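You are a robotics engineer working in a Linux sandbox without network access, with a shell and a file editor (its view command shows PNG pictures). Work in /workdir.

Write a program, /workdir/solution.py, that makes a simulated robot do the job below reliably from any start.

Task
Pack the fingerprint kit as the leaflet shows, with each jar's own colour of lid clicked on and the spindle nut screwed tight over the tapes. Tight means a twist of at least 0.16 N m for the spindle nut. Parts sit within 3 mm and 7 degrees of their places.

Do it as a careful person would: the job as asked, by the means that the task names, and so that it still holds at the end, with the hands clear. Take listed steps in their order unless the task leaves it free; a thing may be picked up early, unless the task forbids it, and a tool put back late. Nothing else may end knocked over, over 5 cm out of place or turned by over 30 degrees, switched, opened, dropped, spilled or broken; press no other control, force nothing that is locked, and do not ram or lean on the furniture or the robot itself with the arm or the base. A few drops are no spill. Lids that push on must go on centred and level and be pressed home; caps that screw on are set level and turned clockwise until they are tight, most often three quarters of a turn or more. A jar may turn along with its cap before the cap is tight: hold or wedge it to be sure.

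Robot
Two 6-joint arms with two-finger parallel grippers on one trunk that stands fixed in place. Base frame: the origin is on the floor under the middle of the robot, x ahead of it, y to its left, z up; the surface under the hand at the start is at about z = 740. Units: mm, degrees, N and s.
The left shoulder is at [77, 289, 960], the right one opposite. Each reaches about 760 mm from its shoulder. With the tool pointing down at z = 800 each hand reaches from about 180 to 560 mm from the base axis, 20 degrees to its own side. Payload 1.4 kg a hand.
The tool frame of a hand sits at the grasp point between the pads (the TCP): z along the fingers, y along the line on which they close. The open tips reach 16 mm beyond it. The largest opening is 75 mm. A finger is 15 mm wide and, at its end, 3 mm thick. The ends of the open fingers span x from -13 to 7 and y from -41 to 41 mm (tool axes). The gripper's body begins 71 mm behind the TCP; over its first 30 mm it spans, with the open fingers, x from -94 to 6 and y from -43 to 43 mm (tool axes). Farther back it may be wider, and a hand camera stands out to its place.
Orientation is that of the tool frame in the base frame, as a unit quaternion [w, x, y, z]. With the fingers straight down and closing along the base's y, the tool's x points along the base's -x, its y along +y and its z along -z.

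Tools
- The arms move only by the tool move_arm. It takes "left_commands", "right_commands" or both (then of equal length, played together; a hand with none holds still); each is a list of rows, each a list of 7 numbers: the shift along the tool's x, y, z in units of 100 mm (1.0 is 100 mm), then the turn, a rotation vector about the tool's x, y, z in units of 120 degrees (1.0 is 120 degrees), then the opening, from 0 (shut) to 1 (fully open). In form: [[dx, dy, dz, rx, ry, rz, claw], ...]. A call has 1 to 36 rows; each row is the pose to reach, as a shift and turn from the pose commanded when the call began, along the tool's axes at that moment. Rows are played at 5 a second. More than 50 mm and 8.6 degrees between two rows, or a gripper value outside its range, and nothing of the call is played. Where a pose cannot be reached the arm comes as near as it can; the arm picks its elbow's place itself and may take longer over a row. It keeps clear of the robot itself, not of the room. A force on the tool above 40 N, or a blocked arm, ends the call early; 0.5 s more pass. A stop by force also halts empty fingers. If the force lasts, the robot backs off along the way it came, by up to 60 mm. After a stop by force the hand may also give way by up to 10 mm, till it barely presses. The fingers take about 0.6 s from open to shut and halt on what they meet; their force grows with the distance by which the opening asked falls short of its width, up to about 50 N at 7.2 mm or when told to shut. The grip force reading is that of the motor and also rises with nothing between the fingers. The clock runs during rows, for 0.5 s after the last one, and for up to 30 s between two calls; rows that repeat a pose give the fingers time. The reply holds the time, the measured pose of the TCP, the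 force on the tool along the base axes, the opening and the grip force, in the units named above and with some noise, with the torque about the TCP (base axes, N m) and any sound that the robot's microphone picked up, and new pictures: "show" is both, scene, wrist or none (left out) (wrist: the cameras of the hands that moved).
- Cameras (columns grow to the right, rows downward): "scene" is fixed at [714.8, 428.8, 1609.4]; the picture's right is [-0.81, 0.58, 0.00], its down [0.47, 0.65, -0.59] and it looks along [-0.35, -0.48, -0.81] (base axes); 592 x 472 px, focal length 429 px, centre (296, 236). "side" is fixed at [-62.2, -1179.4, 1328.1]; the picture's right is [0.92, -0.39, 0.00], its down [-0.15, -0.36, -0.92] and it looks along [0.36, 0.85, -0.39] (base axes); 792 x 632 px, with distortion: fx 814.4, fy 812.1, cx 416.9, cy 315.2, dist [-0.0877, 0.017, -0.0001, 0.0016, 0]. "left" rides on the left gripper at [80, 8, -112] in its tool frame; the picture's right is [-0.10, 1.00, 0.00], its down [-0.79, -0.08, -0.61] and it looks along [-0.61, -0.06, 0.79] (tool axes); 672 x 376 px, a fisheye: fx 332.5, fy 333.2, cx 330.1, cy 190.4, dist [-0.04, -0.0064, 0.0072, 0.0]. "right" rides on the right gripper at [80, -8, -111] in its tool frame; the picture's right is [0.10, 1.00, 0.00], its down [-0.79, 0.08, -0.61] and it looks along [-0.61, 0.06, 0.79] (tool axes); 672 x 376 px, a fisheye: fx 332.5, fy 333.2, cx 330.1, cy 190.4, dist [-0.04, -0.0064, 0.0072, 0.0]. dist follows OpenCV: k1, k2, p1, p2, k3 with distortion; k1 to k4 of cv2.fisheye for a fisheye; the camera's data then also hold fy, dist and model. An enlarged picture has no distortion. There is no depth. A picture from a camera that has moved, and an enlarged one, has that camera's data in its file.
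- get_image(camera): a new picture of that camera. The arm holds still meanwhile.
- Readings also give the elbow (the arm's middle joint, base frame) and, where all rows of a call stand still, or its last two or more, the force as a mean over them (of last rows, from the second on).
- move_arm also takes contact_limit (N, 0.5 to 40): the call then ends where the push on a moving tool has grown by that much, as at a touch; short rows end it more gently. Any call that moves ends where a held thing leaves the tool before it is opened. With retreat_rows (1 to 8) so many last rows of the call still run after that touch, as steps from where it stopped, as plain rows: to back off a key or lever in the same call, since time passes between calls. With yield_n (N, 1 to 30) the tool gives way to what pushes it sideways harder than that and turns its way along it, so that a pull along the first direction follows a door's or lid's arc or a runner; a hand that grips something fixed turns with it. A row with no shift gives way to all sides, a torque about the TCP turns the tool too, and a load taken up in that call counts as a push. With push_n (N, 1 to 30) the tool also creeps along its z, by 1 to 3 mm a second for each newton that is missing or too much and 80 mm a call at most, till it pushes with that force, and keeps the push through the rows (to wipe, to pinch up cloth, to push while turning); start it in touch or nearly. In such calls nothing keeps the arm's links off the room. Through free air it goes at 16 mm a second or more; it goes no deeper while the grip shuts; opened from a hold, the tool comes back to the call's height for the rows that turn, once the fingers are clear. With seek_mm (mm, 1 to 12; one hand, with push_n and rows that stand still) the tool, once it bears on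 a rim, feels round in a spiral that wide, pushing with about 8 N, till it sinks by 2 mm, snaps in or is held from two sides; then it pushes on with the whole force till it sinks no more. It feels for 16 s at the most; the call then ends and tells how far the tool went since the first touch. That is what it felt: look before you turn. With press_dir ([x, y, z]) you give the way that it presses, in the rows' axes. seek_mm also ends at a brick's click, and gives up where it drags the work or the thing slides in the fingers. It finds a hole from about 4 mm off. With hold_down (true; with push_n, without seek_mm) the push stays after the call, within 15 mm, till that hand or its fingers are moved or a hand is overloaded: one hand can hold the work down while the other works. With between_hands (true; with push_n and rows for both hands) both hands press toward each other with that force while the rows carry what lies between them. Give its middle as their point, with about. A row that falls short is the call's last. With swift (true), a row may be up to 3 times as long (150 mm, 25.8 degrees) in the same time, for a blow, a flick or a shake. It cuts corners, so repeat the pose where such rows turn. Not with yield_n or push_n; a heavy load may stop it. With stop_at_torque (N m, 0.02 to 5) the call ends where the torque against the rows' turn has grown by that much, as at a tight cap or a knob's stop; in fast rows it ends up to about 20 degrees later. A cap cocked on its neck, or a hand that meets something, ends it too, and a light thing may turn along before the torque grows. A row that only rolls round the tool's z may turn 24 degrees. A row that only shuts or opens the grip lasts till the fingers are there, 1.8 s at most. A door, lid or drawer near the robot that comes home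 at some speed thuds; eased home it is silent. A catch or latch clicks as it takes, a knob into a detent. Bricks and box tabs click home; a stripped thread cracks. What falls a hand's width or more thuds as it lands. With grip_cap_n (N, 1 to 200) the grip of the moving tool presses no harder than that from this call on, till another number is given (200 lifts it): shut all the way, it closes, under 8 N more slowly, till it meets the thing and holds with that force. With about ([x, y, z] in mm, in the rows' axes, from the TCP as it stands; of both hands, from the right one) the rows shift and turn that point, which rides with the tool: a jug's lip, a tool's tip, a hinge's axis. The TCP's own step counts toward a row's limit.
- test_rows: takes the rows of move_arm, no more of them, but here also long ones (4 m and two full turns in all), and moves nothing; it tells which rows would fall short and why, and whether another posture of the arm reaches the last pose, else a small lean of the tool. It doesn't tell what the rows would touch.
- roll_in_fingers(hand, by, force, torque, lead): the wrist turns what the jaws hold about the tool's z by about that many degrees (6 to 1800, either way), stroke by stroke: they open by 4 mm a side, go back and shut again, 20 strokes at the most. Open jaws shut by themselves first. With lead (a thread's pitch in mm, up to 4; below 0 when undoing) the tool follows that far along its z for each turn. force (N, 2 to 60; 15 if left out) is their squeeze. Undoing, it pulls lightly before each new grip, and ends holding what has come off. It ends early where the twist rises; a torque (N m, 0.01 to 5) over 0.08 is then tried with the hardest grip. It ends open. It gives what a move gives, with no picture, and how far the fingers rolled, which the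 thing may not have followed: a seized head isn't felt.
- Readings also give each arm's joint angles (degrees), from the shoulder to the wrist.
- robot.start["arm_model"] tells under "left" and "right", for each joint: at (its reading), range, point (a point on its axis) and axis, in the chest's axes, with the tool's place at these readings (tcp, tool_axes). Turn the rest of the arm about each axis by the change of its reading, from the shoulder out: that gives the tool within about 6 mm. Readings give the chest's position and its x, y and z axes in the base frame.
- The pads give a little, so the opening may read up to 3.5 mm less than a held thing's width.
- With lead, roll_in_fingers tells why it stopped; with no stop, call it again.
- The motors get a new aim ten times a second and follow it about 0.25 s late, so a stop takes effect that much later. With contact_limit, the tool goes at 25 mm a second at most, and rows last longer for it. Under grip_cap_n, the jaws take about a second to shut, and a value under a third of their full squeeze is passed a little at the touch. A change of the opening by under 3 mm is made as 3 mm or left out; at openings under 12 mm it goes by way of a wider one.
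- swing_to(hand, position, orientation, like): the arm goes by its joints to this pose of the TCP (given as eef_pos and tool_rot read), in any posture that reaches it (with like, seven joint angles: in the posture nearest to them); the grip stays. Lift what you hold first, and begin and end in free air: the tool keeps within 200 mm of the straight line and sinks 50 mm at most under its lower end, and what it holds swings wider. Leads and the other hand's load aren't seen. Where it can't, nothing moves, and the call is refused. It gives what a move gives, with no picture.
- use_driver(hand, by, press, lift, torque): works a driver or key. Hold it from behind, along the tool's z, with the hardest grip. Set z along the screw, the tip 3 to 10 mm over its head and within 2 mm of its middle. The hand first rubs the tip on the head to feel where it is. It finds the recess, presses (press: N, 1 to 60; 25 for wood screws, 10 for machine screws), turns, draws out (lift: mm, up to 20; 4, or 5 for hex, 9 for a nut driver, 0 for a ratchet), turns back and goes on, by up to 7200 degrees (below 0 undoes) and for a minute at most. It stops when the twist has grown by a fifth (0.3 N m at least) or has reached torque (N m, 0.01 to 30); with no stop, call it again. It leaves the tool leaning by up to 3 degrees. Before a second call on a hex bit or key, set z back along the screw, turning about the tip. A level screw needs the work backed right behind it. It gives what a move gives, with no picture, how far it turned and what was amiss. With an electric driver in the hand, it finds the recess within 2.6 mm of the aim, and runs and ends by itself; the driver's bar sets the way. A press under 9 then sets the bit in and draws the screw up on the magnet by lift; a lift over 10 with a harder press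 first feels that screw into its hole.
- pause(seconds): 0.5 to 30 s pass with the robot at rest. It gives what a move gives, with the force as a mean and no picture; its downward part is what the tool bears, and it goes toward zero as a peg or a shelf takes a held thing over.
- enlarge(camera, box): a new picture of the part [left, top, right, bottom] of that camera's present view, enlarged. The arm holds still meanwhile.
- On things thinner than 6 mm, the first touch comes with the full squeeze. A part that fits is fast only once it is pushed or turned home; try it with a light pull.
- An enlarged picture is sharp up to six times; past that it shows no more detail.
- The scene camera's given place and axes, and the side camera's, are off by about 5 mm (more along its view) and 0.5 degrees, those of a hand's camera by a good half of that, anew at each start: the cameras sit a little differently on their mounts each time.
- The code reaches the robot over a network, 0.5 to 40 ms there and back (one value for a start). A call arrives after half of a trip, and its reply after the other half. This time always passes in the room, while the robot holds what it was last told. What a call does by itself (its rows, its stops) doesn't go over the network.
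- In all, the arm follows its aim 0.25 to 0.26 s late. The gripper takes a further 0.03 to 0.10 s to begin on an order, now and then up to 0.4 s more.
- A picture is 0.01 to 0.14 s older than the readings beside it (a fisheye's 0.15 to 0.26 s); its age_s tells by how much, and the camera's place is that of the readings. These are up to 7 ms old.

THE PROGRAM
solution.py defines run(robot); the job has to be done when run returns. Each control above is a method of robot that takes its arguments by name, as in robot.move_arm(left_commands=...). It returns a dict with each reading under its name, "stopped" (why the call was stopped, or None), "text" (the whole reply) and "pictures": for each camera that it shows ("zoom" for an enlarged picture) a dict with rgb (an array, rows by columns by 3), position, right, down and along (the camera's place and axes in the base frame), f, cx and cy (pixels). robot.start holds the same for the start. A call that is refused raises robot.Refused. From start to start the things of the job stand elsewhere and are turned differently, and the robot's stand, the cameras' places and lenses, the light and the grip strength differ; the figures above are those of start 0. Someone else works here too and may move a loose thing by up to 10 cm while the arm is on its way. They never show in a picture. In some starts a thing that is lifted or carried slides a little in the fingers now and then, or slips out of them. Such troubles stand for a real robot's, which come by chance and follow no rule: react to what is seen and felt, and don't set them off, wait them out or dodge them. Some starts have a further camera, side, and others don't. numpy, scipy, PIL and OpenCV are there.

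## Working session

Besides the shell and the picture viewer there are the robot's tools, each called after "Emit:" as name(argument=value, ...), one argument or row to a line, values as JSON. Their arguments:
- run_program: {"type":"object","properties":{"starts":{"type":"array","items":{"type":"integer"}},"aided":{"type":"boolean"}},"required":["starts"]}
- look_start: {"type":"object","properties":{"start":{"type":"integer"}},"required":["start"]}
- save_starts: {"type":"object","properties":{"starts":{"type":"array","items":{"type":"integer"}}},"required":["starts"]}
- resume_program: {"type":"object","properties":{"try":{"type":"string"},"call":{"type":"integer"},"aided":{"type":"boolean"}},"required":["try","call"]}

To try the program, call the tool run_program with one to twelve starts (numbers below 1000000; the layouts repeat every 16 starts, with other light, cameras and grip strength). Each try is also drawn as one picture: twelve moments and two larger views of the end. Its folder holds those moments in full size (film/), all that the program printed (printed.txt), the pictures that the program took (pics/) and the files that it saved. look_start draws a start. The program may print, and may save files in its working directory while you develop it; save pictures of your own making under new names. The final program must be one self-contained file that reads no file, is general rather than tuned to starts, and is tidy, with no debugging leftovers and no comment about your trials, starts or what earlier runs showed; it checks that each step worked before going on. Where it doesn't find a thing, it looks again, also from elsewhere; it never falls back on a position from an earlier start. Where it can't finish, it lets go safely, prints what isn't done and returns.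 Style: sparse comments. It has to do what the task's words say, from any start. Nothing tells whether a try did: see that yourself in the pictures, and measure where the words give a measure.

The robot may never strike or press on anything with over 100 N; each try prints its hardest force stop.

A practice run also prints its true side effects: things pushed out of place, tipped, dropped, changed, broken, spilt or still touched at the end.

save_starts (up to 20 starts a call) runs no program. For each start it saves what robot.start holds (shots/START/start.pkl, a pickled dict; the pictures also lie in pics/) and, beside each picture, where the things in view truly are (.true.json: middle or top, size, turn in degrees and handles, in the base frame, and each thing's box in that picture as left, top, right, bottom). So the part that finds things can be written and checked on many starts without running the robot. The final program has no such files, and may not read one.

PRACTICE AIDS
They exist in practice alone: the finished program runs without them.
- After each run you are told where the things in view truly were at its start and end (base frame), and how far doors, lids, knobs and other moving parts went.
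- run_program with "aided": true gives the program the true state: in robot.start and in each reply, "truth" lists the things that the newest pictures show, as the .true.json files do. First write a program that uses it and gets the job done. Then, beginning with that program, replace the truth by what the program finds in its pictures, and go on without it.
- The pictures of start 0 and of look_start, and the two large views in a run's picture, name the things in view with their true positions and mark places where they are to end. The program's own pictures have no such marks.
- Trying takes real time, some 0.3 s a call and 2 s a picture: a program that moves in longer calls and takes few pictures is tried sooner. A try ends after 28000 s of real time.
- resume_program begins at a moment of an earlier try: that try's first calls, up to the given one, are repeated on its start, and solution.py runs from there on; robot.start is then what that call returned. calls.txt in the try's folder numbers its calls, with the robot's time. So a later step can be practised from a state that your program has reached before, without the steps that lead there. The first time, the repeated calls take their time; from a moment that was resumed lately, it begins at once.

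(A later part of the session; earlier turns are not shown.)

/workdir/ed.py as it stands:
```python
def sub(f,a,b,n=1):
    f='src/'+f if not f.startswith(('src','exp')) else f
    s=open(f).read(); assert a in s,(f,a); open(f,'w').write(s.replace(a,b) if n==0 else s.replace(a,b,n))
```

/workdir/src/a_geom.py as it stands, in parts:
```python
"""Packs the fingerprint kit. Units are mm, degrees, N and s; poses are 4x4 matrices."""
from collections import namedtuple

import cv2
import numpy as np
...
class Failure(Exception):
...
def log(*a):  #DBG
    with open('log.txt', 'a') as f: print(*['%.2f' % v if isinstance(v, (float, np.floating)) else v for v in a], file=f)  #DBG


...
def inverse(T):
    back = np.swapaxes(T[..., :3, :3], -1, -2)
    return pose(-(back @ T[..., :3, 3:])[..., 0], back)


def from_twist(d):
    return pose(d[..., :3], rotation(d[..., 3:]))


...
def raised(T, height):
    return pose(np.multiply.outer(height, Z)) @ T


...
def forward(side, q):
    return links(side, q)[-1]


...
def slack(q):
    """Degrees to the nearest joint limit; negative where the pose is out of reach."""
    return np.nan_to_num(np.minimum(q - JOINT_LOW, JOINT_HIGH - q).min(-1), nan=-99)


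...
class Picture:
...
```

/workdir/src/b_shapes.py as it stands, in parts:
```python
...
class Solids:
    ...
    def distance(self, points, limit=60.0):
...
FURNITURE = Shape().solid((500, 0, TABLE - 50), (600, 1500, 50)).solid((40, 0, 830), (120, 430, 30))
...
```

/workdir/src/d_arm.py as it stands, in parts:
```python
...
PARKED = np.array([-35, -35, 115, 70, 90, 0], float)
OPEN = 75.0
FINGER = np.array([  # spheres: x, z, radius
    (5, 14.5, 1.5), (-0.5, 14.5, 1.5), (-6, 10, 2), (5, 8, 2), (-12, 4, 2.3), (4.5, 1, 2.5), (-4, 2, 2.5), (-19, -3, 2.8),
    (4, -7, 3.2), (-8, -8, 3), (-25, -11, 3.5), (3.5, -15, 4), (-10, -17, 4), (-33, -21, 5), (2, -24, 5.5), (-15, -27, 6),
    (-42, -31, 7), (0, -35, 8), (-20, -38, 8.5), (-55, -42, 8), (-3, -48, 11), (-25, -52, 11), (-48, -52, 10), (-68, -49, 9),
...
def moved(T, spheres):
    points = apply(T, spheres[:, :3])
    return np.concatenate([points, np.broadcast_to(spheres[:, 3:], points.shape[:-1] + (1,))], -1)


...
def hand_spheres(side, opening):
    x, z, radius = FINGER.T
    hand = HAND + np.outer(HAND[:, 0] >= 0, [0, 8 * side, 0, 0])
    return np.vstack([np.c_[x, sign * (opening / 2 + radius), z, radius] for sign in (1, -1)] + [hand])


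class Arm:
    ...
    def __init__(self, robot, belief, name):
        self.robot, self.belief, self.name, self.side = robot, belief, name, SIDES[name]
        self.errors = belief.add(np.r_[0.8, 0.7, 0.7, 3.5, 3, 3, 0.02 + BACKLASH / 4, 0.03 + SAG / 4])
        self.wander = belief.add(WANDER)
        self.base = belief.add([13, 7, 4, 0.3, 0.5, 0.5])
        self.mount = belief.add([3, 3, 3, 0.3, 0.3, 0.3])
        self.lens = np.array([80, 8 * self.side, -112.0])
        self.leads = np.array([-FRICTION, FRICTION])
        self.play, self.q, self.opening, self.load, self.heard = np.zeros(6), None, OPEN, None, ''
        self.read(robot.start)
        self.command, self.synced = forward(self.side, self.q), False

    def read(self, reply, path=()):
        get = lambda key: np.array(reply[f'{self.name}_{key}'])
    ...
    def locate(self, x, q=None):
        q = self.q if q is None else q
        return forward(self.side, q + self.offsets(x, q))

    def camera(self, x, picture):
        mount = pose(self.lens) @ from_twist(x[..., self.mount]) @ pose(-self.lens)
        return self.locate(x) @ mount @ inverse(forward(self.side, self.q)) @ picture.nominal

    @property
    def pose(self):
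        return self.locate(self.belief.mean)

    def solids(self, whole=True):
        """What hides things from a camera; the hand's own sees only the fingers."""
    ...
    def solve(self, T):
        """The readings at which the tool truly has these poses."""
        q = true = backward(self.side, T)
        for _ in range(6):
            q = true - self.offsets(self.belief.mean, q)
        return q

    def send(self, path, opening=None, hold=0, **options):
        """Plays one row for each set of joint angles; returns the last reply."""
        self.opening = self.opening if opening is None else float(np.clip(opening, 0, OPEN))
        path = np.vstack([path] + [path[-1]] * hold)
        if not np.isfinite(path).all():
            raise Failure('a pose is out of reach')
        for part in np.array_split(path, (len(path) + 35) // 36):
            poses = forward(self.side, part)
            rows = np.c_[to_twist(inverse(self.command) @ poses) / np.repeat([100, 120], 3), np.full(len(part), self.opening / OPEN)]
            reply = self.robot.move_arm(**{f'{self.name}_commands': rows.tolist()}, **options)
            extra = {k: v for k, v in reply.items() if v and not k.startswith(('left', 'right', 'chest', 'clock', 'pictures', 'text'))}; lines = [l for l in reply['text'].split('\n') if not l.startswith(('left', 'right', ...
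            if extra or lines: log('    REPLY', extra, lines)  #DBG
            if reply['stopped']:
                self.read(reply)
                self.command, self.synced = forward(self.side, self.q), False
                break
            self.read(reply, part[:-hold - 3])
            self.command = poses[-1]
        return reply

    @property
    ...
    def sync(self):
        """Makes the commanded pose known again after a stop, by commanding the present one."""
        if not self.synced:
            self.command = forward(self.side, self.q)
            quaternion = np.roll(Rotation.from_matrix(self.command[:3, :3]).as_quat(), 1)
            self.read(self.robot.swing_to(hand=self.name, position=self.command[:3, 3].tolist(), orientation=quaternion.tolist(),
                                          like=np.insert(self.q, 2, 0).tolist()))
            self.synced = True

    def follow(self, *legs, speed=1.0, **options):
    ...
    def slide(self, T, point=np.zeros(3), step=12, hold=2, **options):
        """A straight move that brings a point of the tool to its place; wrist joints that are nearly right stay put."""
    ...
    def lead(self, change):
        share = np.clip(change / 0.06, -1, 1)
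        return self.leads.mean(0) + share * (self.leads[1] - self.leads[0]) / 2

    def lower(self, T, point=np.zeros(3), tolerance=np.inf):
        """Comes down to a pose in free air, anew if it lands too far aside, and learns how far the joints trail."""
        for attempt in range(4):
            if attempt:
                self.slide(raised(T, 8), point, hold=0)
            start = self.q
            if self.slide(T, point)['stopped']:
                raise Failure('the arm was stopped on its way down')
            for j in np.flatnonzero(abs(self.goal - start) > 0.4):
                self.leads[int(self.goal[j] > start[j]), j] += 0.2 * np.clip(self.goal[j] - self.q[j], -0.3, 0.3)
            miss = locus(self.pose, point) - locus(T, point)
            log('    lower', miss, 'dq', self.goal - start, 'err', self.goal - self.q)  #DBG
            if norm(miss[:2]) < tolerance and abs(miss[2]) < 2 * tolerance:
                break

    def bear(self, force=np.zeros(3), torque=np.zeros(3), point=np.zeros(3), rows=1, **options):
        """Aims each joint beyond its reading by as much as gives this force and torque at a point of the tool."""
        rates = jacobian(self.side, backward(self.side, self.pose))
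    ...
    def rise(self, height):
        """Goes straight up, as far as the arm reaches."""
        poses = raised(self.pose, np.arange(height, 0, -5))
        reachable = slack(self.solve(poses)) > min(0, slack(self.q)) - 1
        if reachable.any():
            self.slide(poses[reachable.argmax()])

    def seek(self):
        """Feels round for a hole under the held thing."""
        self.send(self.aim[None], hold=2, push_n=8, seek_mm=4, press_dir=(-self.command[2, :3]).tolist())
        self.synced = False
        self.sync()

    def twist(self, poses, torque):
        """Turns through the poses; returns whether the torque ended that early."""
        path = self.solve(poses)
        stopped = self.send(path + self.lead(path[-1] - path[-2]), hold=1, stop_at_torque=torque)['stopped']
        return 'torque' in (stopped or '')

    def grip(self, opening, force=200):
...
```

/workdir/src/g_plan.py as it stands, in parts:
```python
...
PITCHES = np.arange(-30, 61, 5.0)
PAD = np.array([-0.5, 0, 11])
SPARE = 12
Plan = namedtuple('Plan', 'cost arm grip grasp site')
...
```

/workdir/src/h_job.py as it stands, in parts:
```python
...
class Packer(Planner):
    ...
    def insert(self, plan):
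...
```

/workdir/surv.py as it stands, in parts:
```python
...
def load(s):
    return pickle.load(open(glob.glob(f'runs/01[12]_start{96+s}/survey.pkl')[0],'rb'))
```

```bash
cd /workdir && cat src/h_job.py; cat mk.sh exp_res.py offl.py off.py st.py pt.sh ed.py
```

```text
from g_plan import *
#MAIN


# ---------------------------------------------------------------- the job

SLIP = np.array([1.5, 0.6, 1.5, 0.4, 2.5, 0.4])
SEATED = [0.7, 0.7, 1.5, 1.0, 1.0, 1.0]
PECKS = np.vstack([np.zeros((2, 3)), 1.6 * circle(5), 3.2 * circle(6)])
TIGHT = 0.24


def centred(T, part):
    """A part's pose in the tool's frame, once the fingers have squared it up between them."""
    up = unit(T[:3, 2] * [1, 0, 1])
    side = unit(T[:3, 1] - up * (up @ T[:3, 1])) if part.is_round else max(Y, -Y, np.cross(up, Y), np.cross(Y, up), key=lambda v: v @ T[:3, 1])
    return pose(T[:3, 3] * [1, 0, 1], np.c_[np.cross(side, up), side, up])


class Packer(Planner):
    def reach_for(self, part, plan):
        """Brings the open fingers around a part, looking twice on the way down."""
        arm = plan.arm
        target = lambda height: raised(part.pose @ plan.grasp, height)
        for other in self.arms:
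            if other is not arm:
                self.park(other)
        lift = hover_height(part, plan.grip)
        self.travel(arm, target(lift), min(OPEN, plan.grip.width + SPARE))
        for height, tolerance in ((lift - 20, np.inf), (0, 1.5)):
            fit = self.look(arm, part, [[5, 5, 0, 0, 0, 0 if part.is_round else 5]])[part]
            if not (part.done or fit.good and (fit.share > 0.7 or self.shows(arm, part))):
                part.lose()
                raise Failure('it is not where it was seen')
            arm.lower(target(height), PAD, tolerance)

    def close(self, plan, force):
        plan.arm.grip(0, force)
        log('  gripped', plan.arm.width)  #DBG
        if abs(plan.arm.width - plan.grip.width) > 5:
            raise Failure('the fingers did not close on it')

    def take(self, part, plan):
        arm = plan.arm
        self.reach_for(part, plan)
        log('  off', to_twist(inverse(part.pose @ plan.grasp) @ arm.pose))  #DBG
        self.close(plan, part.kind.squeeze)
        part.origin = part.pose
        part.put(arm.pose @ centred(inverse(arm.pose) @ part.pose, part), [1, 0.4, 0.7, 0.7, 0.7, 0.7], arm)
        arm.load = part
        arm.rise(30)
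        self.check_load(arm)
        log('  in hand', to_twist(plan.grasp @ part.local(self.belief.mean)), arm.width)  #DBG

    def check_load(self, arm):
        """Measures how the part sits in the fingers."""
        part = arm.load
        if arm.width < 6:
            raise Failure('it has slipped out of the fingers')
        self.belief.loosen(part.block, 0.12 * SLIP)
        fits = self.look(arm, part, [SLIP, 3 * SLIP])
        if not fits[part].good:
            log('  NOT SEEN in hand')  #DBG
            self.belief.loosen(part.block, 0.5 * SLIP)
        return fits

    def holding(self, arm, T):
        """The tool pose that puts the held part at this pose."""
        return T @ inverse(arm.load.local(self.belief.mean))

    def foot(self, arm):
        return arm.load.local(self.belief.mean)[:3, 3]

    def seat(self, part):
        return self.caddy.pose @ part.seat

    def offset(self, part):
        return (inverse(self.seat(part)) @ part.pose)[:3, 3]

    def bring(self, arm, seat, entry):
        """Carries the held part to over a seat; returns the tool's pose by the part's height over that seat."""
        part = arm.load
        turns = spin(Z, np.arange(0, 360, 6.0 if part.is_round else 180))
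        for spare in (1, 4, 8):
            costs = self.rate(arm, self.holding(arm, raised(seat() @ turns, spare)), arm.width + SPARE, entry + 25, self.obstacles(arm, part))
            if np.isfinite(costs.min()):
                break
        else:
            raise Failure('its place is out of reach')
        turn = turns[costs.argmin()]
        target = lambda height: self.holding(arm, raised(seat() @ turn, height))
        log('  bring', spare, costs.min(), heading_of(target(0)), arm.solve(target(0)))  #DBG
        self.travel(arm, target(entry + 26 + 12 * (part.kind.shape is TAPE)))
        return target

    def release(self, plan, parent):
        arm, part = plan.arm, plan.arm.load
        resting = part.pose
        arm.grip(arm.width + SPARE)
        arm.load = None
        part.put(resting, SEATED, parent)
        arm.rise(hover_height(part, plan.grip))
        return self.look(arm, part, [[2, 2, 8, 3, 3, 0]])[part]

    def set_down(self, plan):
        arm, part = plan.arm, plan.arm.load
        entry = DEPTH if plan.site[2, 3] > TABLE + 3 else 0
        target = self.bring(arm, lambda: plan.site, entry)
        for height in (entry + 10, -1):
            self.check_load(arm)
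            arm.slide(target(height), self.foot(arm), step=6)
        self.release(plan, None)
        rest = plan.site @ spin(Z, yaw_of(inverse(plan.site) @ part.pose))
        part.stand(pose([*part.pose[:2, 3], rest[2, 3]], rest[:3, :3]), 1.5)

    def align(self, arm):
        """Looks at the held part over the caddy, with the fixed cameras too where the hand's own leaves doubt."""
        part = arm.load
        fits = [self.check_load(arm)[self.caddy]]
        spread = np.diag(self.belief.predict(lambda x: inverse(self.caddy.locate(x)) @ part.locate(x))[1])
        log('  align', self.offset(part), lean_of(part.pose), '+-', np.sqrt(spread), 'force', arm.force)  #DBG
        if spread[:2].sum() > 0.25 or not fits[0].good:
            fits += [seen[self.caddy] for seen in self.watch(part.pose[:3, 3] + 25 * Z, 220)]
            log('  watched', self.offset(part))  #DBG
        if any(fit.amiss for fit in fits) and not any(fit.good for fit in fits):
            raise Failure('the caddy is not where it was seen')

    def enter(self, arm, target):
        """Lowers the held part into the mouth of its seat, trying all around where it lands on the rim."""
        part, entry = arm.load, arm.load.kind.entry
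        for aside in pose(PECKS):
            for height, tolerance in ((entry + 13, np.inf), (entry + 3, 1.5)):
                self.align(arm)
                arm.lower(aside @ target(height), self.foot(arm), tolerance)
            arm.slide(aside @ target(entry - 8), self.foot(arm), step=3)
            log('  entered', self.offset(part), entry - 8, 'force', arm.force)  #DBG
            self.align(arm)
            if part.kind is NUTS and self.offset(part)[2] > entry - 4:
                arm.seek()
                self.align(arm)
            if self.offset(part)[2] < entry - 4:
                return
            log('  RIM')  #DBG
            arm.slide(target(entry + 24))
        raise Failure('it does not go in')

    def press(self, arm):
        lid, rest = arm.load, arm.aim
        arm.heard = ''
        for force in (14, 22, 29, 35):
            arm.bear(-force * Z, point=self.foot(arm), rows=3, hold=2)
            log('  press', force, self.offset(lid), lean_of(lid.pose), arm.force, arm.torque)  #DBG
            if 'snap' in arm.heard:
                break
        arm.send(np.linspace(arm.aim, rest, 4)[1:], hold=2)
        if 'snap' not in arm.heard:
            self.check_load(arm)
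            if self.offset(lid)[2] > 1.2:
                raise Failure('it did not click')

    def start_thread(self, arm, target):
        seat = self.seat(arm.load)
        poses = seat @ spin(-Z, np.arange(0, 91, 5.0)) @ inverse(seat) @ target(self.offset(arm.load)[2] - 1)
        usable = np.isfinite(self.rate(arm, poses, arm.width + SPARE, 30, self.obstacles(arm, arm.load))).cumprod().sum()
        log('  first stroke', 5 * usable - 5)  #DBG
        if usable > 1:
            arm.twist(poses[:usable], TIGHT)

    def insert(self, plan):
        arm, part = plan.arm, plan.arm.load
        target = self.bring(arm, lambda: self.seat(part), part.kind.entry)
        self.enter(arm, target)
        if part.kind is LIDS:
            self.press(arm)
        elif part.kind is NUTS:
            self.start_thread(arm, target)
        else:
            arm.slide(target(-2), self.foot(arm), step=5)
            log('  down', self.offset(part), 'force', arm.force)  #DBG
        part.done = part.kind in (LIDS, NUTS)
        fit = self.release(plan, self.caddy)
        log('  seated', fit.good, fit.amiss, self.offset(part), lean_of(part.pose), 'caddy', self.caddy.pose[:3, 3])  #DBG
        if not part.done and fit.amiss and not self.shows(arm, part):
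            part.lose()
            raise Failure('it did not stay in its place')
        if not part.done and (abs(self.offset(part)).max() > 3.5 or lean_of(part.pose) > 6):
            raise Failure('it does not sit right')
        part.done = True

    def tighten(self, nut):
        """Turns the nut clockwise, stroke by stroke, till it is down and its torque stops the hand twice."""
        plan, sweep = self.plan_strokes(nut)
        arm, stops = plan.arm, 0
        self.reach_for(nut, plan)
        grasp = spin(Z, yaw_of(inverse(self.seat(nut)) @ nut.pose)) @ plan.grasp
        tool = lambda angles: raised(self.seat(nut), self.offset(nut)[2] - 0.5) @ spin(-Z, angles) @ grasp
        for _ in range(int(3000 / sweep) + 4):
            low = self.offset(nut)[2] < 1
            self.close(plan, 50 if low else 20)
            stopped = arm.twist(tool(np.linspace(0, sweep, int(sweep / (2.5 if low else 7)) + 2)[1:]), TIGHT)
            log('  stroke', self.offset(nut), 'head', heading_of(arm.pose), 'T', arm.torque, 'w', arm.width, arm.heard)  #DBG
            stops = stops + 1 if stopped else 0
            arm.grip(plan.grip.width + SPARE)
            if stops >= (2 if low else 4):
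                break
            turned = sweep / 2 + wrap(heading_of(tool(sweep / 2)) - heading_of(arm.pose))
            arm.follow(arm.solve(tool(np.linspace(turned, 0, 12)[1:])), hold=1)
            self.belief.loosen(nut.block, [0, 0, 0.4, 0, 0, 0])
            if self.look(arm, nut, [[2, 2, 3, 3, 3, 0]])[self.caddy].amiss:
                raise Failure('the caddy is not where it was seen')
        arm.rise(hover_height(nut, plan.grip))
        if not (low and stops >= 2):
            raise Failure('it does not screw down tight')
        return True

    @property
    def carrier(self):
        return next((arm for arm in self.arms if arm.load), None)

    def withdraw(self, arm):
        arm.sync()
        if arm.load:
            arm.grip(0, arm.load.kind.squeeze)
            if arm.width < 6:
                arm.load.lose()
                arm.load = None
        if arm.pose[2, 3] < 925:
            if not arm.load:
                arm.grip(max(arm.opening, arm.width + SPARE))
            arm.rise(60)

    def take_stock(self):
        for arm in self.arms:
            self.withdraw(arm)
        if self.carrier:
            self.check_caddy(self.fixed_shots() + [(self.carrier, self.snap(self.carrier))])
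        else:
            self.survey()
        self.unsure = False

    def attempt(self, step, part, tries):
        """Repeats a step till it says that it is done, and takes stock after each failure."""
        for _ in range(tries):
            try:
                if self.unsure:
                    self.take_stock()
                if step(part):
                    return True
            except (Failure, self.robot.Refused) as failure:
                log('FAILURE', part.name, failure)  #DBG
                self.dump()  #DBG
                print(f'{part.name}: {failure}')
                self.unsure = True
        return False

    def put_back(self, part):
        if self.carrier:
            sites = [part.origin, *self.free_sites(part)]
            self.set_down(self.way._replace(site=sites[np.clip(self.setbacks - 3, 0, len(sites) - 1)]))
        return True

    def pack(self, part):
        """Moves a part to its seat or to a site on the way; after two failures with it in hand, it is put back."""
        if not part.known:
            raise Failure('it is not to be seen')
        if not (part.done or self.carrier):
            self.way, self.setbacks = self.plan(part), 0
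            self.take(part, self.way)
        if self.carrier:
            self.setbacks += 1
            if self.setbacks > 2:
                self.put_back(part)
            elif self.way.site is not None:
                self.set_down(self.way)
            else:
                self.insert(self.way)
        return part.done

    def work(self):
        """Packs all parts in order; returns what is left undone."""
        self.unsure, undone = True, []
        for part in self.parts.values():
            log('=====', part.name, time.process_time()); self.dump() if self.caddy.known else 0  #DBG
            if self.carrier or part.support in undone or not self.attempt(self.pack, part, 8):
                undone.append(part.name)
                self.attempt(self.put_back, part, 3)
            elif part.kind is NUTS and not self.attempt(self.tighten, part, 3):
                undone.append(f'{part.name} (not tight)')
        return undone


def run(robot):
    packer = Packer(robot)
    undone = packer.work()
    for arm in packer.arms:
        try:
            packer.withdraw(arm)
            if not arm.load:
                packer.park(arm)
        except (Failure, robot.Refused) as failure:
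            print(f'{arm.name} hand: {failure}')
    print('Not done: ' + ', '.join(undone) if undone else 'The kit is packed.')
#!/bin/bash
# mk.sh [-f] files... : concatenates into solution.py; -f strips the #DBG lines
python3 - "$@" <<'P'
import sys
files=sys.argv[1:];final=files[0]=='-f';out=''
for f in files[final:]:
    s=open(f).read()
    if '#MAIN\n' in s: s=s.split('#MAIN\n',1)[1]
    out+=s
if final: out=''.join(l for l in out.splitlines(True) if '#DBG' not in l)
compile(out,'solution.py','exec')
open('solution.py','w').write(out)
P
#MAIN


def resume(robot, cls, pattern):
    import glob
    start = dict(robot.start); start['pictures'] = {}
    for name in ('scene', 'side'):
        try: start['pictures'][name] = robot.get_image(camera=name)['pictures'][name]
        except robot.Refused: pass
    class R:
        def __getattr__(s, k): return getattr(robot, k)
    r = R(); r.start = start
    w = cls(r)
    here = np.r_[start['left_eef_pos'], start['right_eef_pos']]
    best = None
    for f in glob.glob('/workdir/runs/' + pattern):
        d = pickle.load(open(f, 'rb'))
        e = norm(np.concatenate([forward(s, a[0]['q'])[:3, 3] for s, a in zip((1, -1), d['arms'])]) - here) + abs(max(float(a[0].get('clock', 0)) for a in d['arms']) - start['clock'])
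        if best is None or e < best[0]: best = e, f
    log('===== resume', best)
    return w, w.restore(best[1])
import sys; sys.path.insert(0,'/workdir/src')
from h_job import *
import a_geom, e_world, d_arm, f_survey, g_plan, h_job, json, glob
from PIL import Image
def plog(*a): print(*['%.2f' % v if isinstance(v, (float, np.floating)) else v for v in a])
def verbose(on=True):
    for m in (a_geom, e_world, d_arm, f_survey, g_plan, h_job): m.log = plog if on else (lambda *a: 0)
class R:
    class Refused(Exception): pass
    def __init__(s, n): s.start = pickle.load(open(f'/workdir/shots/{n}/start.pkl', 'rb'))
def load_pic(f):
    d = json.load(open(f[:-4] + '.json')); d['rgb'] = np.array(Image.open(f).convert('RGB')); return Picture(d)
def pics(run): return sorted(glob.glob(f'/workdir/runs/{run}/pics/*.png'))
def world(run, dump, cls=None):
    r = R(0); side = any('side' in f for f in pics(run))
    if not side: r.start['pictures'].pop('side')
    w = (cls or Packer)(r); w.args = w.restore(f'/workdir/runs/{run}/{dump}')
    World.save = lambda s, source, picture: cv2.imwrite('/workdir/v/o.png', picture.drawn) if hasattr(picture, 'drawn') else 0
    verbose(); return w
import sys,os
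from surv import *
from h_job import *
import a_geom,time
class R:
    def __init__(s,n): s.start=pickle.load(open(f'shots/{n}/start.pkl','rb'))
class Cam:
    def __init__(s,v):s.T=v['T'];s.name=v['src']
    def camera(s,x,p):return s.T+0*x[...,:1,None]
World.save=lambda *a:0
def world(s,cls=None):
    w=(cls or Packer)(R(s));d=load(s);t=d['truth'][0]
    w.caddy.put(pose([*t['centre'][:2],DECK])@spin(Z,t['yaw']),[.1]*6)
    for a in w.arms:a.q=PARKED.copy()
    f=f'v/world{s}.pkl'
    if not os.path.exists(f):
        V=[View(Picture(v['data']),v['T'],Solids([(pose(),FURNITURE.solids[1:]),(v['tool'],finger_shape(v['width']).solids)] if v['tool'] is not None else w.robot_solids(None))) for v in d['views'] if v['tag']!='start']
        w.find_all(V,[(Cam(v),Picture(v['data'])) for v in d['views'] if v['src'] in('scene','side')]);pickle.dump(({t.name:t.pose for t in w.things()},w.tabletop),open(f,'wb'))
    P,w.tabletop=pickle.load(open(f,'rb'))
    for t in [*w.parts.values(),*w.racks,w.leaflet]:
        if t.name in P:t.put(P[t.name],[.1]*6)
        else: print('missing',t.name)
    TT=np.array([t['centre'][:2] for t in d['truth']])
    bad=[p.name for p in w.parts.values() if p.known and p.name not in('red lid','spindle nut') and norm(TT-p.pose[:2,3],axis=1).min()>7]
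    if bad:print('BAD',bad)
    return w
if __name__=='__main__':
  for s in map(int,sys.argv[1:]):
    w=world(s);t0=time.time();line=''
    for p in w.parts.values():
        line+=' '+''.join(x[0] if i==0 and ' ' in p.name else x[:3] for i,x in enumerate(p.name.split()))+':'
        try:
          for k in range(3):
            pl=w.plan(p);line+='%s%.0f/%.0f'%(pl.arm.name[0].upper(),np.degrees(np.arcsin(-pl.grasp[2,0])),pl.cost)
            if pl.site is None:break
            p.put(pl.site,[.1]*6);line+='>'
        except Failure as e: line+='FAIL'
        p.put(w.caddy.pose@p.seat,[.1]*6)
    print(s,line,'%.0fs'%(time.time()-t0))
import sys,re,glob
# st.py run : one line per part and start
for d in sorted(glob.glob('runs/%s_start*'%sys.argv[1]),key=lambda s:int(s.split('start')[1])):
    if len(sys.argv)>2 and d.split('start')[1] not in sys.argv[2:]: continue
    print('##',d[5:]);cur=None;out=[]
    for l in open(d+'/log.txt'):
        if l.startswith('====='):
            cur=[' '.join(l.split()[1:-1])];out.append(cur)
        elif cur is None: continue
        elif l.startswith('plan'):
            m=re.search(r'([\d.]+) (left|right) Grip\(width=([\d.]+).*pitch (-?\d+)',l);cur.append('%s%s/%.0f%s%s'%(m[2][0].upper(),m[4],float(m[1]),'e' if m[3]=='56' else '','' if 'site None' in l else '>'))
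        elif l.startswith('  RIM'): cur.append('RIM')
        elif 'NOT SEEN' in l: cur.append('ns')
        elif 'since the first touch' in l: cur.append('seek')
        elif l.startswith('FAILURE'): cur.append('F(%s)'%l.split(cur[0])[1].strip()[:24])
        elif l.startswith('strokes'): cur.append('strokes '+' '.join(l.split()[i] for i in (2,4,-1)))
        elif 'snap' in l and 'REPLY' in l: cur.append('snap')
        elif 'REPLY' in l and 'stopped' not in l and 'heard' not in l: pass
        elif 'REPLY' in l: cur.append('<%s>'%re.sub(r'stopped in row \d+ \(\w+ hand\): ','',l.split("': '")[1])[:26] if "': '" in l else '<?>')
    for c in out:
        r=[]
        for x in c[1:]:
            if r and r[-1][0]==x: r[-1][1]+=1
            else: r.append([x,1])
        s=' '.join(x+('*%d'%n if n>1 else '') for x,n in r)
        if len(r)>1+('lid' in c[0]) or '-a' in sys.argv: print('  ',c[0]+':',s[:330])
#!/bin/bash
# pt.sh run_start 'part' [-v] : the log of one part
f=runs/$1/log.txt
if [ "$3" = -v ]; then
awk -v p="===== $2" -v n="$2" 'index($0,"=====")==1{on=index($0,p)==1} on && (substr($0,1,6)!="      " || index($0,n) || index($0," caddy "))' $f | grep -v "REPLY {'stops so\|^direct" | cut -c1-140
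else awk -v p="===== $2" 'index($0,"=====")==1{on=index($0,p)==1} on' $f | grep -v "^      \|REPLY {'stops so\|^direct\|^   shot\|^found\|travel" | cut -c1-150; fi
def sub(f,a,b,n=1):
    f='src/'+f if not f.startswith(('src','exp')) else f
    s=open(f).read(); assert a in s,(f,a); open(f,'w').write(s.replace(a,b) if n==0 else s.replace(a,b,n))
```

```bash
cd /workdir && cat rim.py | head -30; python3 rim.py 032 | head -70; df -h /workdir | tail -1; du -sh runs
```

```text
import sys,re,glob,numpy as np
num=lambda s:[float(x) for x in re.findall(r'-?\d+\.?\d*',s)]
for d in sorted(glob.glob('runs/%s_start*'%sys.argv[1])):
    L=[l for l in open(d+'/log.txt') if not l.startswith(('      ','   shot'))]
    for i,l in enumerate(L):
        if l.startswith('====='): part=' '.join(l.split()[1:-1]);k=0
        if l.startswith('plan'): pitch=re.search(r'pitch (-?\d+)',l)[1]
        if l.startswith('  entered'):
            k+=1
            low=[x for x in L[:i] if x.startswith('    lower')][-1];nl=0
            for x in L[:i][::-1]:
                if x.startswith('    lower'):nl+=1
                elif 'REPLY' not in x: break
            nxt=[];
            for x in L[i+1:]:
                if x.startswith(('  align','  watched')) or 'NOT SEEN' in x or 'REPLY' in x: nxt.append(x)
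                else: res=x;break
            al=[x for x in nxt if x.startswith('  align')]
            if not al: continue
            a=num(al[0]);e=num(l);lo=num(low)[:3]
            rim=res.startswith('  RIM')
            if rim or len(sys.argv)>2: print(d[-3:],'%-12s'%part,'p%3s'%pitch,k,'RIM' if rim else '   ','low%d %5.1f %5.1f'%(nl,lo[0],lo[1]),'| ent %5.1f %5.1f %5.1f'%(e[0],e[1],e[2]-e[3]-8),'F %5.1f'%e[6],'| seen %5.1f %5.1f %5.1f lean %.1f'%(a[0],a[1],a[2]-e[3]-8,a[3]),'sd %.2f %.2f'%tuple(a[4:6]),'ns' if any('NOT' in x for x in nxt) else '')
112 outer brush  p -0 1 RIM low4  -0.9   2.5 | ent  -3.2   8.3  -7.5 F   8.5 | seen  -0.5   4.2  -1.2 lean 0.9 sd 0.49 0.21 
112 outer brush  p -0 2 RIM low4   0.9   2.2 | ent  -0.8   5.5  -6.4 F   5.9 | seen   0.9   3.8  -1.0 lean 0.5 sd 0.24 0.15 
112 outer brush  p -0 3 RIM low1   0.9   0.6 | ent  -0.9   7.5  -7.5 F   5.2 | seen   2.6  -0.1  -0.9 lean 3.1 sd 0.33 0.16 
112 outer brush  p -0 4 RIM low4   0.5   2.0 | ent  -2.2   7.3  -6.1 F   5.6 | seen   0.6   3.5  -1.1 lean 1.5 sd 0.27 0.15 
112 outer brush  p -0 5 RIM low1   1.1   1.0 | ent  -4.7   7.1  -6.3 F   5.7 | seen  -0.7   2.4  -0.6 lean 2.0 sd 0.22 0.15 
113 red lid      p 10 1 RIM low1   0.9  -0.7 | ent  -1.6   0.7  -4.5 F  10.5 | seen  -0.9   0.1  -2.2 lean 8.7 sd 0.27 0.12 
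113 red lid      p 10 2 RIM low1   1.1   0.0 | ent  -0.8   0.2  -4.2 F  14.8 | seen  -1.2   0.1  -1.1 lean 4.4 sd 0.31 0.13 
113 red lid      p 10 3 RIM low1   0.1  -0.2 | ent  -2.0  -0.7  -3.4 F  14.4 | seen  -1.8  -0.5  -0.6 lean 2.0 sd 0.30 0.12 
113 white cards  p 30 1 RIM low2  -0.2   0.0 | ent   1.9  -3.3  -2.7 F  13.0 | seen   0.9  -3.5   0.1 lean 1.6 sd 0.06 0.62 
113 ink box      p 30 1 RIM low1  -0.5  -0.3 | ent  -1.2  -0.9  -5.5 F   7.2 | seen  -0.6   3.1  -3.3 lean 6.0 sd 0.10 0.97 
113 ink box      p 30 2 RIM low1  -0.6  -0.8 | ent   0.1  -5.2  -4.8 F   6.1 | seen  -0.8   4.8  -1.4 lean 7.4 sd 0.09 0.85 
113 outer brush  p 45 1 RIM low4  -1.0  -1.1 | ent  -6.1   5.4  -2.1 F   4.3 | seen   2.9  -0.6  -1.3 lean 3.4 sd 0.93 0.65 
114 black cards  p 15 1 RIM low2  -1.1   0.5 | ent  -1.2   7.1  -2.5 F  19.0 | seen  -1.9   9.1   0.2 lean 3.0 sd 0.07 0.48 
114 black cards  p 15 2 RIM low2   0.9   1.1 | ent  -2.5  13.5   0.9 F  14.4 | seen  -3.2   5.0  17.3 lean 9.9 sd 0.06 0.78 
114 black cards  p -0 4 RIM low4  -1.4  -0.7 | ent   1.3 -11.0  -6.4 F   9.4 | seen   1.1  -2.8   4.9 lean 2.7 sd 0.11 0.19 
114 black cards  p -0 6 RIM low1   0.9   0.9 | ent  -1.1   0.9  -3.1 F  16.7 | seen   0.7  -1.8   2.0 lean 1.3 sd 0.11 0.18 
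114 black cards  p -0 7 RIM low1  -0.3  -0.0 | ent  -0.3   0.6  -2.1 F  16.3 | seen   0.7  -2.2   3.9 lean 0.5 sd 0.09 0.17 
114 black cards  p -0 8 RIM low4  -2.1   0.2 | ent  -1.6  -0.7  -1.3 F  20.6 | seen   0.3  -3.5  10.3 lean 3.8 sd 0.09 0.15 
114 black cards  p -0 9 RIM low4  -0.3   0.4 | ent  -2.1  -2.0  -3.8 F  19.4 | seen   0.7  -1.6   2.4 lean 1.3 sd 0.08 0.24 
114 ink box      p 10 1 RIM low4  -4.3  -1.2 | ent   0.1  -1.9  -6.9 F  17.8 | seen  -5.4   9.4  -1.4 lean 3.6 sd 0.12 0.48 
114 ink box      p -0 3 RIM low4  -2.1   0.2 | ent  -1.0   3.9  -3.3 F  17.4 | seen  -2.3   5.7  -1.1 lean 1.2 sd 0.08 0.80 
114 outer brush  p 20 1 RIM low4  -3.1  -0.1 | ent   8.5  11.1  -2.4 F   6.7 | seen  -0.0  -3.0  -0.7 lean 6.0 sd 0.28 0.15 
114 outer brush  p 20 2 RIM low4  -3.4  -0.8 | ent  10.2  11.9  -3.1 F   5.8 | seen   0.1  -4.2   0.0 lean 5.8 sd 0.62 0.23 
114 outer brush  p 20 3 RIM low4  -2.7  -1.7 | ent   7.5  10.1  -2.5 F   6.5 | seen   2.3  -0.8   0.0 lean 3.5 sd 0.86 0.30 
114 outer brush  p 20 4 RIM low4  -1.7  -0.9 | ent   4.2   9.0  -2.1 F   4.3 | seen  -1.6  -2.4   0.1 lean 4.4 sd 0.75 0.29 
114 outer brush  p 20 5 RIM low2  -0.8  -0.9 | ent   5.6   7.0  -1.7 F   4.6 | seen   1.1  -2.8   0.2 lean 3.3 sd 1.28 0.39 
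114 outer brush  p 20 6 RIM low4  -0.6  -1.7 | ent   6.3   7.5  -1.4 F   4.6 | seen   5.2   0.3  -0.0 lean 1.7 sd 1.25 0.43 
115 ink box      p -0 1 RIM low1  -0.3   0.2 | ent   0.0   4.1  -6.2 F   9.0 | seen  -0.5   0.8  -5.6 lean 4.0 sd 0.44 1.48 
115 outer brush  p  5 1 RIM low1  -0.2   0.7 | ent  -0.1   0.9  -6.1 F  11.9 | seen   1.5   2.0  -2.0 lean 0.4 sd 0.54 0.29 
116 black lid    p 10 1 RIM low1   0.6  -0.6 | ent  -0.0   0.8  -2.6 F  15.1 | seen  -0.9   0.3   0.4 lean 0.1 sd 0.11 0.16 
116 white lid    p 30 1 RIM low1  -1.1  -0.8 | ent  -1.0  -0.5  -3.5 F  12.5 | seen  -0.5  -0.8  -0.6 lean 0.0 sd 0.21 0.07 
116 red lid      p 15 1 RIM low1  -0.6  -0.4 | ent  -0.0   0.7  -2.6 F  14.9 | seen  -0.1   0.3   0.1 lean 0.5 sd 0.11 0.17 
116 white cards  p 25 1 RIM low1  -1.1   0.6 | ent   0.4  -1.6  -5.2 F   6.8 | seen  -0.7  -2.4  -3.3 lean 0.3 sd 0.10 0.36 
116 torch        p -5 1 RIM low4   3.1   1.1 | ent  -3.4  -2.5  -2.4 F   8.1 | seen   1.4  -5.4  -0.2 lean 4.5 sd 0.18 0.09 
116 torch        p -5 2 RIM low4   2.9  -0.2 | ent  -3.9  -3.2  -1.6 F   7.7 | seen  -6.5  -1.5   1.3 lean 1.5 sd 0.29 0.16 
116 torch        p -5 3 RIM low4   4.1   3.1 | ent   2.4  -7.1  -0.8 F   5.8 | seen   3.7  -7.5   0.1 lean 3.3 sd 0.17 0.09 
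116 outer brush  p 40 1 RIM low4  -3.0   0.6 | ent  -4.0  -2.0  -2.5 F   3.0 | seen   5.8   3.4   0.1 lean 4.3 sd 0.83 0.18 
116 inner brush  p 35 1 RIM low4  -1.9  -0.3 | ent  -8.6  -4.3  -2.2 F   4.3 | seen  -1.1   2.4  -0.1 lean 3.2 sd 0.63 0.21 
117 white lid    p 30 1 RIM low2  -0.5   0.0 | ent   0.6  -1.4  -2.3 F  12.5 | seen   0.9  -1.1  -0.2 lean 0.3 sd 0.13 0.21 
117 torch        p 25 1 RIM low4  -1.9  -1.3 | ent   2.0  -4.7  -3.1 F   7.4 | seen  -3.3   2.4   0.1 lean 5.6 sd 0.24 0.11 
117 torch        p 25 2 RIM low4  -2.8  -1.5 | ent   3.8  -7.4  -2.9 F   6.6 | seen  -1.3   2.8  -0.7 lean 8.6 sd 0.20 0.11 
119 black lid    p -5 1 RIM low1   0.1   1.2 | ent   0.2  -0.3  -1.8 F  17.8 | seen   0.3   0.6   0.6 lean 0.3 sd 0.15 0.08 
119 torch        p 35 1 RIM low4  -1.3  -1.9 | ent   5.5  -9.8  -2.8 F   6.0 | seen  -2.7   2.7  -0.7 lean 11.4 sd 0.29 0.16 
119 torch        p 35 2 RIM low4  -1.7  -2.9 | ent   3.2  -8.4  -1.9 F   5.3 | seen  -2.3   2.3  -0.1 lean 6.0 sd 0.36 0.18 
119 outer brush  p 40 1 RIM low4  -1.4   3.0 | ent  -6.8  -3.0  -3.2 F   3.7 | seen   5.0   2.0   0.0 lean 5.0 sd 1.05 0.20 
119 outer brush  p 40 2 RIM low1  -0.7   1.2 | ent  -7.8  -3.5  -2.5 F   5.0 | seen   1.8   0.5  -0.5 lean 3.5 sd 1.10 0.18 
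119 outer brush  p 40 3 RIM low2  -0.8   1.1 | ent  -6.4  -4.5  -2.6 F   4.7 | seen   2.6  -1.6  -0.3 lean 3.1 sd 1.22 0.21 
119 outer brush  p 40 4 RIM low1   0.2   0.9 | ent  -4.8  -2.9  -2.1 F   3.8 | seen   1.7  -0.3  -2.1 lean 1.8 sd 1.39 0.42 
/dev/vda        252G  5.7G   76G   8% /
3.9G	runs
```

```bash
cd /workdir && cp -r src old/src_032 && grep -h "out of reach" runs/03[34]*/log.txt runs/03[34]*/printed.txt | cut -c1-400 | sort | uniq -c | sort -rn | head -5; grep -h "^plan" runs/032*/log.txt | grep "width=56" | cut -c1-110; python3 - <<'P'
import json,glob
t=json.load(open(glob.glob('shots/0/pics/*scene.true.json')[0]))
print([ (x.get('name'),x.get('handles')) for x in (t if isinstance(t,list) else t['things'])])
P
```

```text
      1 {'stopped': None, 'text': "clock: 109.5\nleft_eef_pos: [187.4, 158.8, 877.4]\nleft_tool_rot: [-0.088, 0.294, 0.952, 0.02]\nleft_force: [1.3, 1.4, 2.0]\nleft_ft_torque: [0.06, 0.03, -0.04]\nleft_gripper_width: 54.0\nleft_gripper_force: 0.0\nleft_joint angles: [43.6, 6.7, 0.0, 124.5, 58.9, 87.5, 9.1]\nleft_elbow: [97.1, 265.1, 1221.8]\nleft hand out of reach, approached as far as the arm can: row 16
plan ink box 15.22 right Grip(width=56, tips=44, heading=0) pitch -5.00 heading -83.20 site [ 280. -150.] q [-
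[('kit caddy', None), ('powder jar', None), ('powder jar', None), ('powder jar', None), ('powder brush', None), ('powder brush', None), ('magnetic wand', None), ('card pack', None), ('card pack', None), ('ink box', None), ('ultraviolet torch', None), ('brass loupe', None), ('lifting tape roll', None), ('lifting tape roll', None), ('jar lid', None), ('jar lid', None)]
```

```bash
cd /workdir && ls old | tail -5 && diff -rq src old/src_032 | grep -v pycache; grep -h -o "out of reach[^\"]\{0,260\}" runs/03[34]*/log.txt | sort | uniq -c | sort -rn | head -4; ls runs | tail -8
```

```text
fing2.py
fing3.py
kin0.py
src_031
src_032
032_start118
032_start119
033_start118
034_start118
035_start112
035_start116
035_start117
036_start119
```

```bash
cd /workdir && grep -h -o "left hand out of reach.\{0,300\}" runs/03[34]*/* 2>/dev/null | head -3; echo; cat > /tmp/p1.py <<'P'
from ed import sub
# ---- arm
sub('d_arm.py', """        self.lens = np.array([80, 8 * self.side, -112.0])
""", "")
sub('d_arm.py', """        self.command, self.synced = forward(self.side, self.q), False

    def read""", """        self.command = forward(self.side, self.q)
        self.eye = inverse(self.command) @ Picture(robot.start['pictures'][name]).nominal

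    def read""")
sub('d_arm.py', """        mount = pose(self.lens) @ from_twist(x[..., self.mount]) @ pose(-self.lens)
        return self.locate(x) @ mount @ inverse(forward(self.side, self.q)) @ picture.nominal
""", """        return self.locate(x) @ self.eye @ from_twist(x[..., self.mount])
""")
sub('d_arm.py', """    def send(self, path, opening=None, hold=0, **options):
        \"\"\"Plays one row for each set of joint angles; returns the last reply.\"\"\"""", """    def leeway(self, q):
        \"\"\"Room to the joint limits and to the robot's body; the robot enforces both on its readings.\"\"\"
        spheres = moved(forward(self.side, q), hand_spheres(self.side, 90))
        return np.minimum(slack(q), (BODY.distance(spheres[..., :3], 45) - spheres[..., 3]).min(-1) - 4)

    def send(self, path, opening=None, hold=0, **options):
        \"\"\"Plays one row for each set of joint angles; returns why the arm stopped short, if it did.\"\"\"""")
sub('d_arm.py', """if not l.startswith(('left', 'right', 'chest', 'clock'))]  #DBG""", """if not l.startswith(('left_', 'right_', 'chest', 'clock'))]  #DBG""")
sub('d_arm.py', """            if reply['stopped']:
                self.read(reply)
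                self.command, self.synced = forward(self.side, self.q), False
                break
            self.read(reply, part[:-hold - 3])
            self.command = poses[-1]
        return reply
""", """            if reply['stopped'] or 'out of reach' in reply['text']:
                self.read(reply)
                self.command = forward(self.side, self.q)
                return reply['stopped'] or 'out of reach'
            self.read(reply, part[:-hold - 3])
            self.command = poses[-1]
        return ''
""")
sub('d_arm.py', """        \"\"\"Makes the commanded pose known again after a stop, by commanding the present one.\"\"\"
        if not self.synced:
            self.command = forward(self.side, self.q)
            quaternion = np.roll(Rotation.from_matrix(self.command[:3, :3]).as_quat(), 1)
            self.read(self.robot.swing_to(hand=self.name, position=self.command[:3, 3].tolist(), orientation=quaternion.tolist(),
                                          like=np.insert(self.q, 2, 0).tolist()))
            self.synced = True
""", """        \"\"\"Gives the last command anew, since a stop of either arm shifts the commands of both.\"\"\"
        position, turn = self.command[:3, 3], np.roll(Rotation.from_matrix(self.command[:3, :3]).as_quat(), 1)
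        with suppress(self.robot.Refused):
            self.read(self.robot.swing_to(hand=self.name, position=position.tolist(), orientation=turn.tolist(),
                                          like=np.insert(self.aim, 2, 0).tolist()))
            return  #DBG
        log('    SYNC REFUSED')  #DBG
""")
sub('d_arm.py', """            if attempt:
                self.slide(raised(T, 8), point, hold=0)
            start = self.q
            if self.slide(T, point)['stopped']:""", """            if attempt:
                self.slide(raised(T, 8), point, hold=0)
                self.sync()
            start = self.q
            if self.slide(T, point):""")
sub('d_arm.py', """            if norm(miss[:2]) < tolerance and abs(miss[2]) < 2 * tolerance:
                break
""", """            if norm(miss[:2]) < tolerance and abs(miss[2]) < 2 * tolerance:
                return
        if norm(miss) > 2.5 * tolerance:
            raise Failure('the hand does not get to its place')
""")
sub('d_arm.py', "reachable = slack(self.solve(poses)) > min(0, slack(self.q)) - 1", "reachable = self.leeway(self.solve(poses)) > min(0, self.leeway(self.q)) - 1")
sub('d_arm.py', """        self.synced = False
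        self.sync()
""", """        self.command = forward(self.side, self.q)
        self.sync()
""")
sub('d_arm.py', """        stopped = self.send(path + self.lead(path[-1] - path[-2]), hold=1, stop_at_torque=torque)['stopped']
        return 'torque' in (stopped or '')
""", """        return 'torque' in self.send(path + self.lead(path[-1] - path[-2]), hold=1, stop_at_torque=torque)
""")
sub('d_arm.py', "OPEN = 75.0\n", "OPEN = 75.0\nPAD = np.array([-0.5, 0, 11])\nBODY = Solids([(pose(), FURNITURE.solids[1:2])])\n")
sub('g_plan.py', "PAD = np.array([-0.5, 0, 11])\n", "")
sub('a_geom.py', "from collections import namedtuple\n", "from collections import namedtuple\nfrom contextlib import suppress\n")
P
python3 /tmp/p1.py; grep -n "mount" src/*.py | cut -c1-170
```

```text
left hand out of reach, approached as far as the arm can: row 16 (row 16: the arm would meet the robot's body; short by 5.0 mm and 0.0 degrees)\nright_eef_pos: [206.7, -403.6, 1046.9]\nright_tool_rot: [0.243, 0.291, 0.922, -0.076]\nright_force: [-0.1, -0.6, 0.8]\nright_ft_torque: [-0.02, 0.12, 0.03]\nright_gripper_width:
left hand out of reach, approached as far as the arm can': "row 16 (row 16: the arm would meet the robot's body; short by 5.0 mm and 0.0 degrees)", 'right_eef_pos': [206.7, -403.6, 1046.9], 'right_tool_rot': [0.243, 0.291, 0.922, -0.076], 'right_force': [-0.1, -0.6, 0.8], 'right_ft_torque': [-0.02, 0.12, 0.03], 'right_gr

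src/d_arm.py:52:        self.mount = belief.add([3, 3, 3, 0.3, 0.3, 0.3])
src/d_arm.py:95:        return self.locate(x) @ self.eye @ from_twist(x[..., self.mount])
src/e_world.py:206:    def check_mount(self, arm, picture):
src/f_survey.py:79:                self.check_mount(arm, picture)
```

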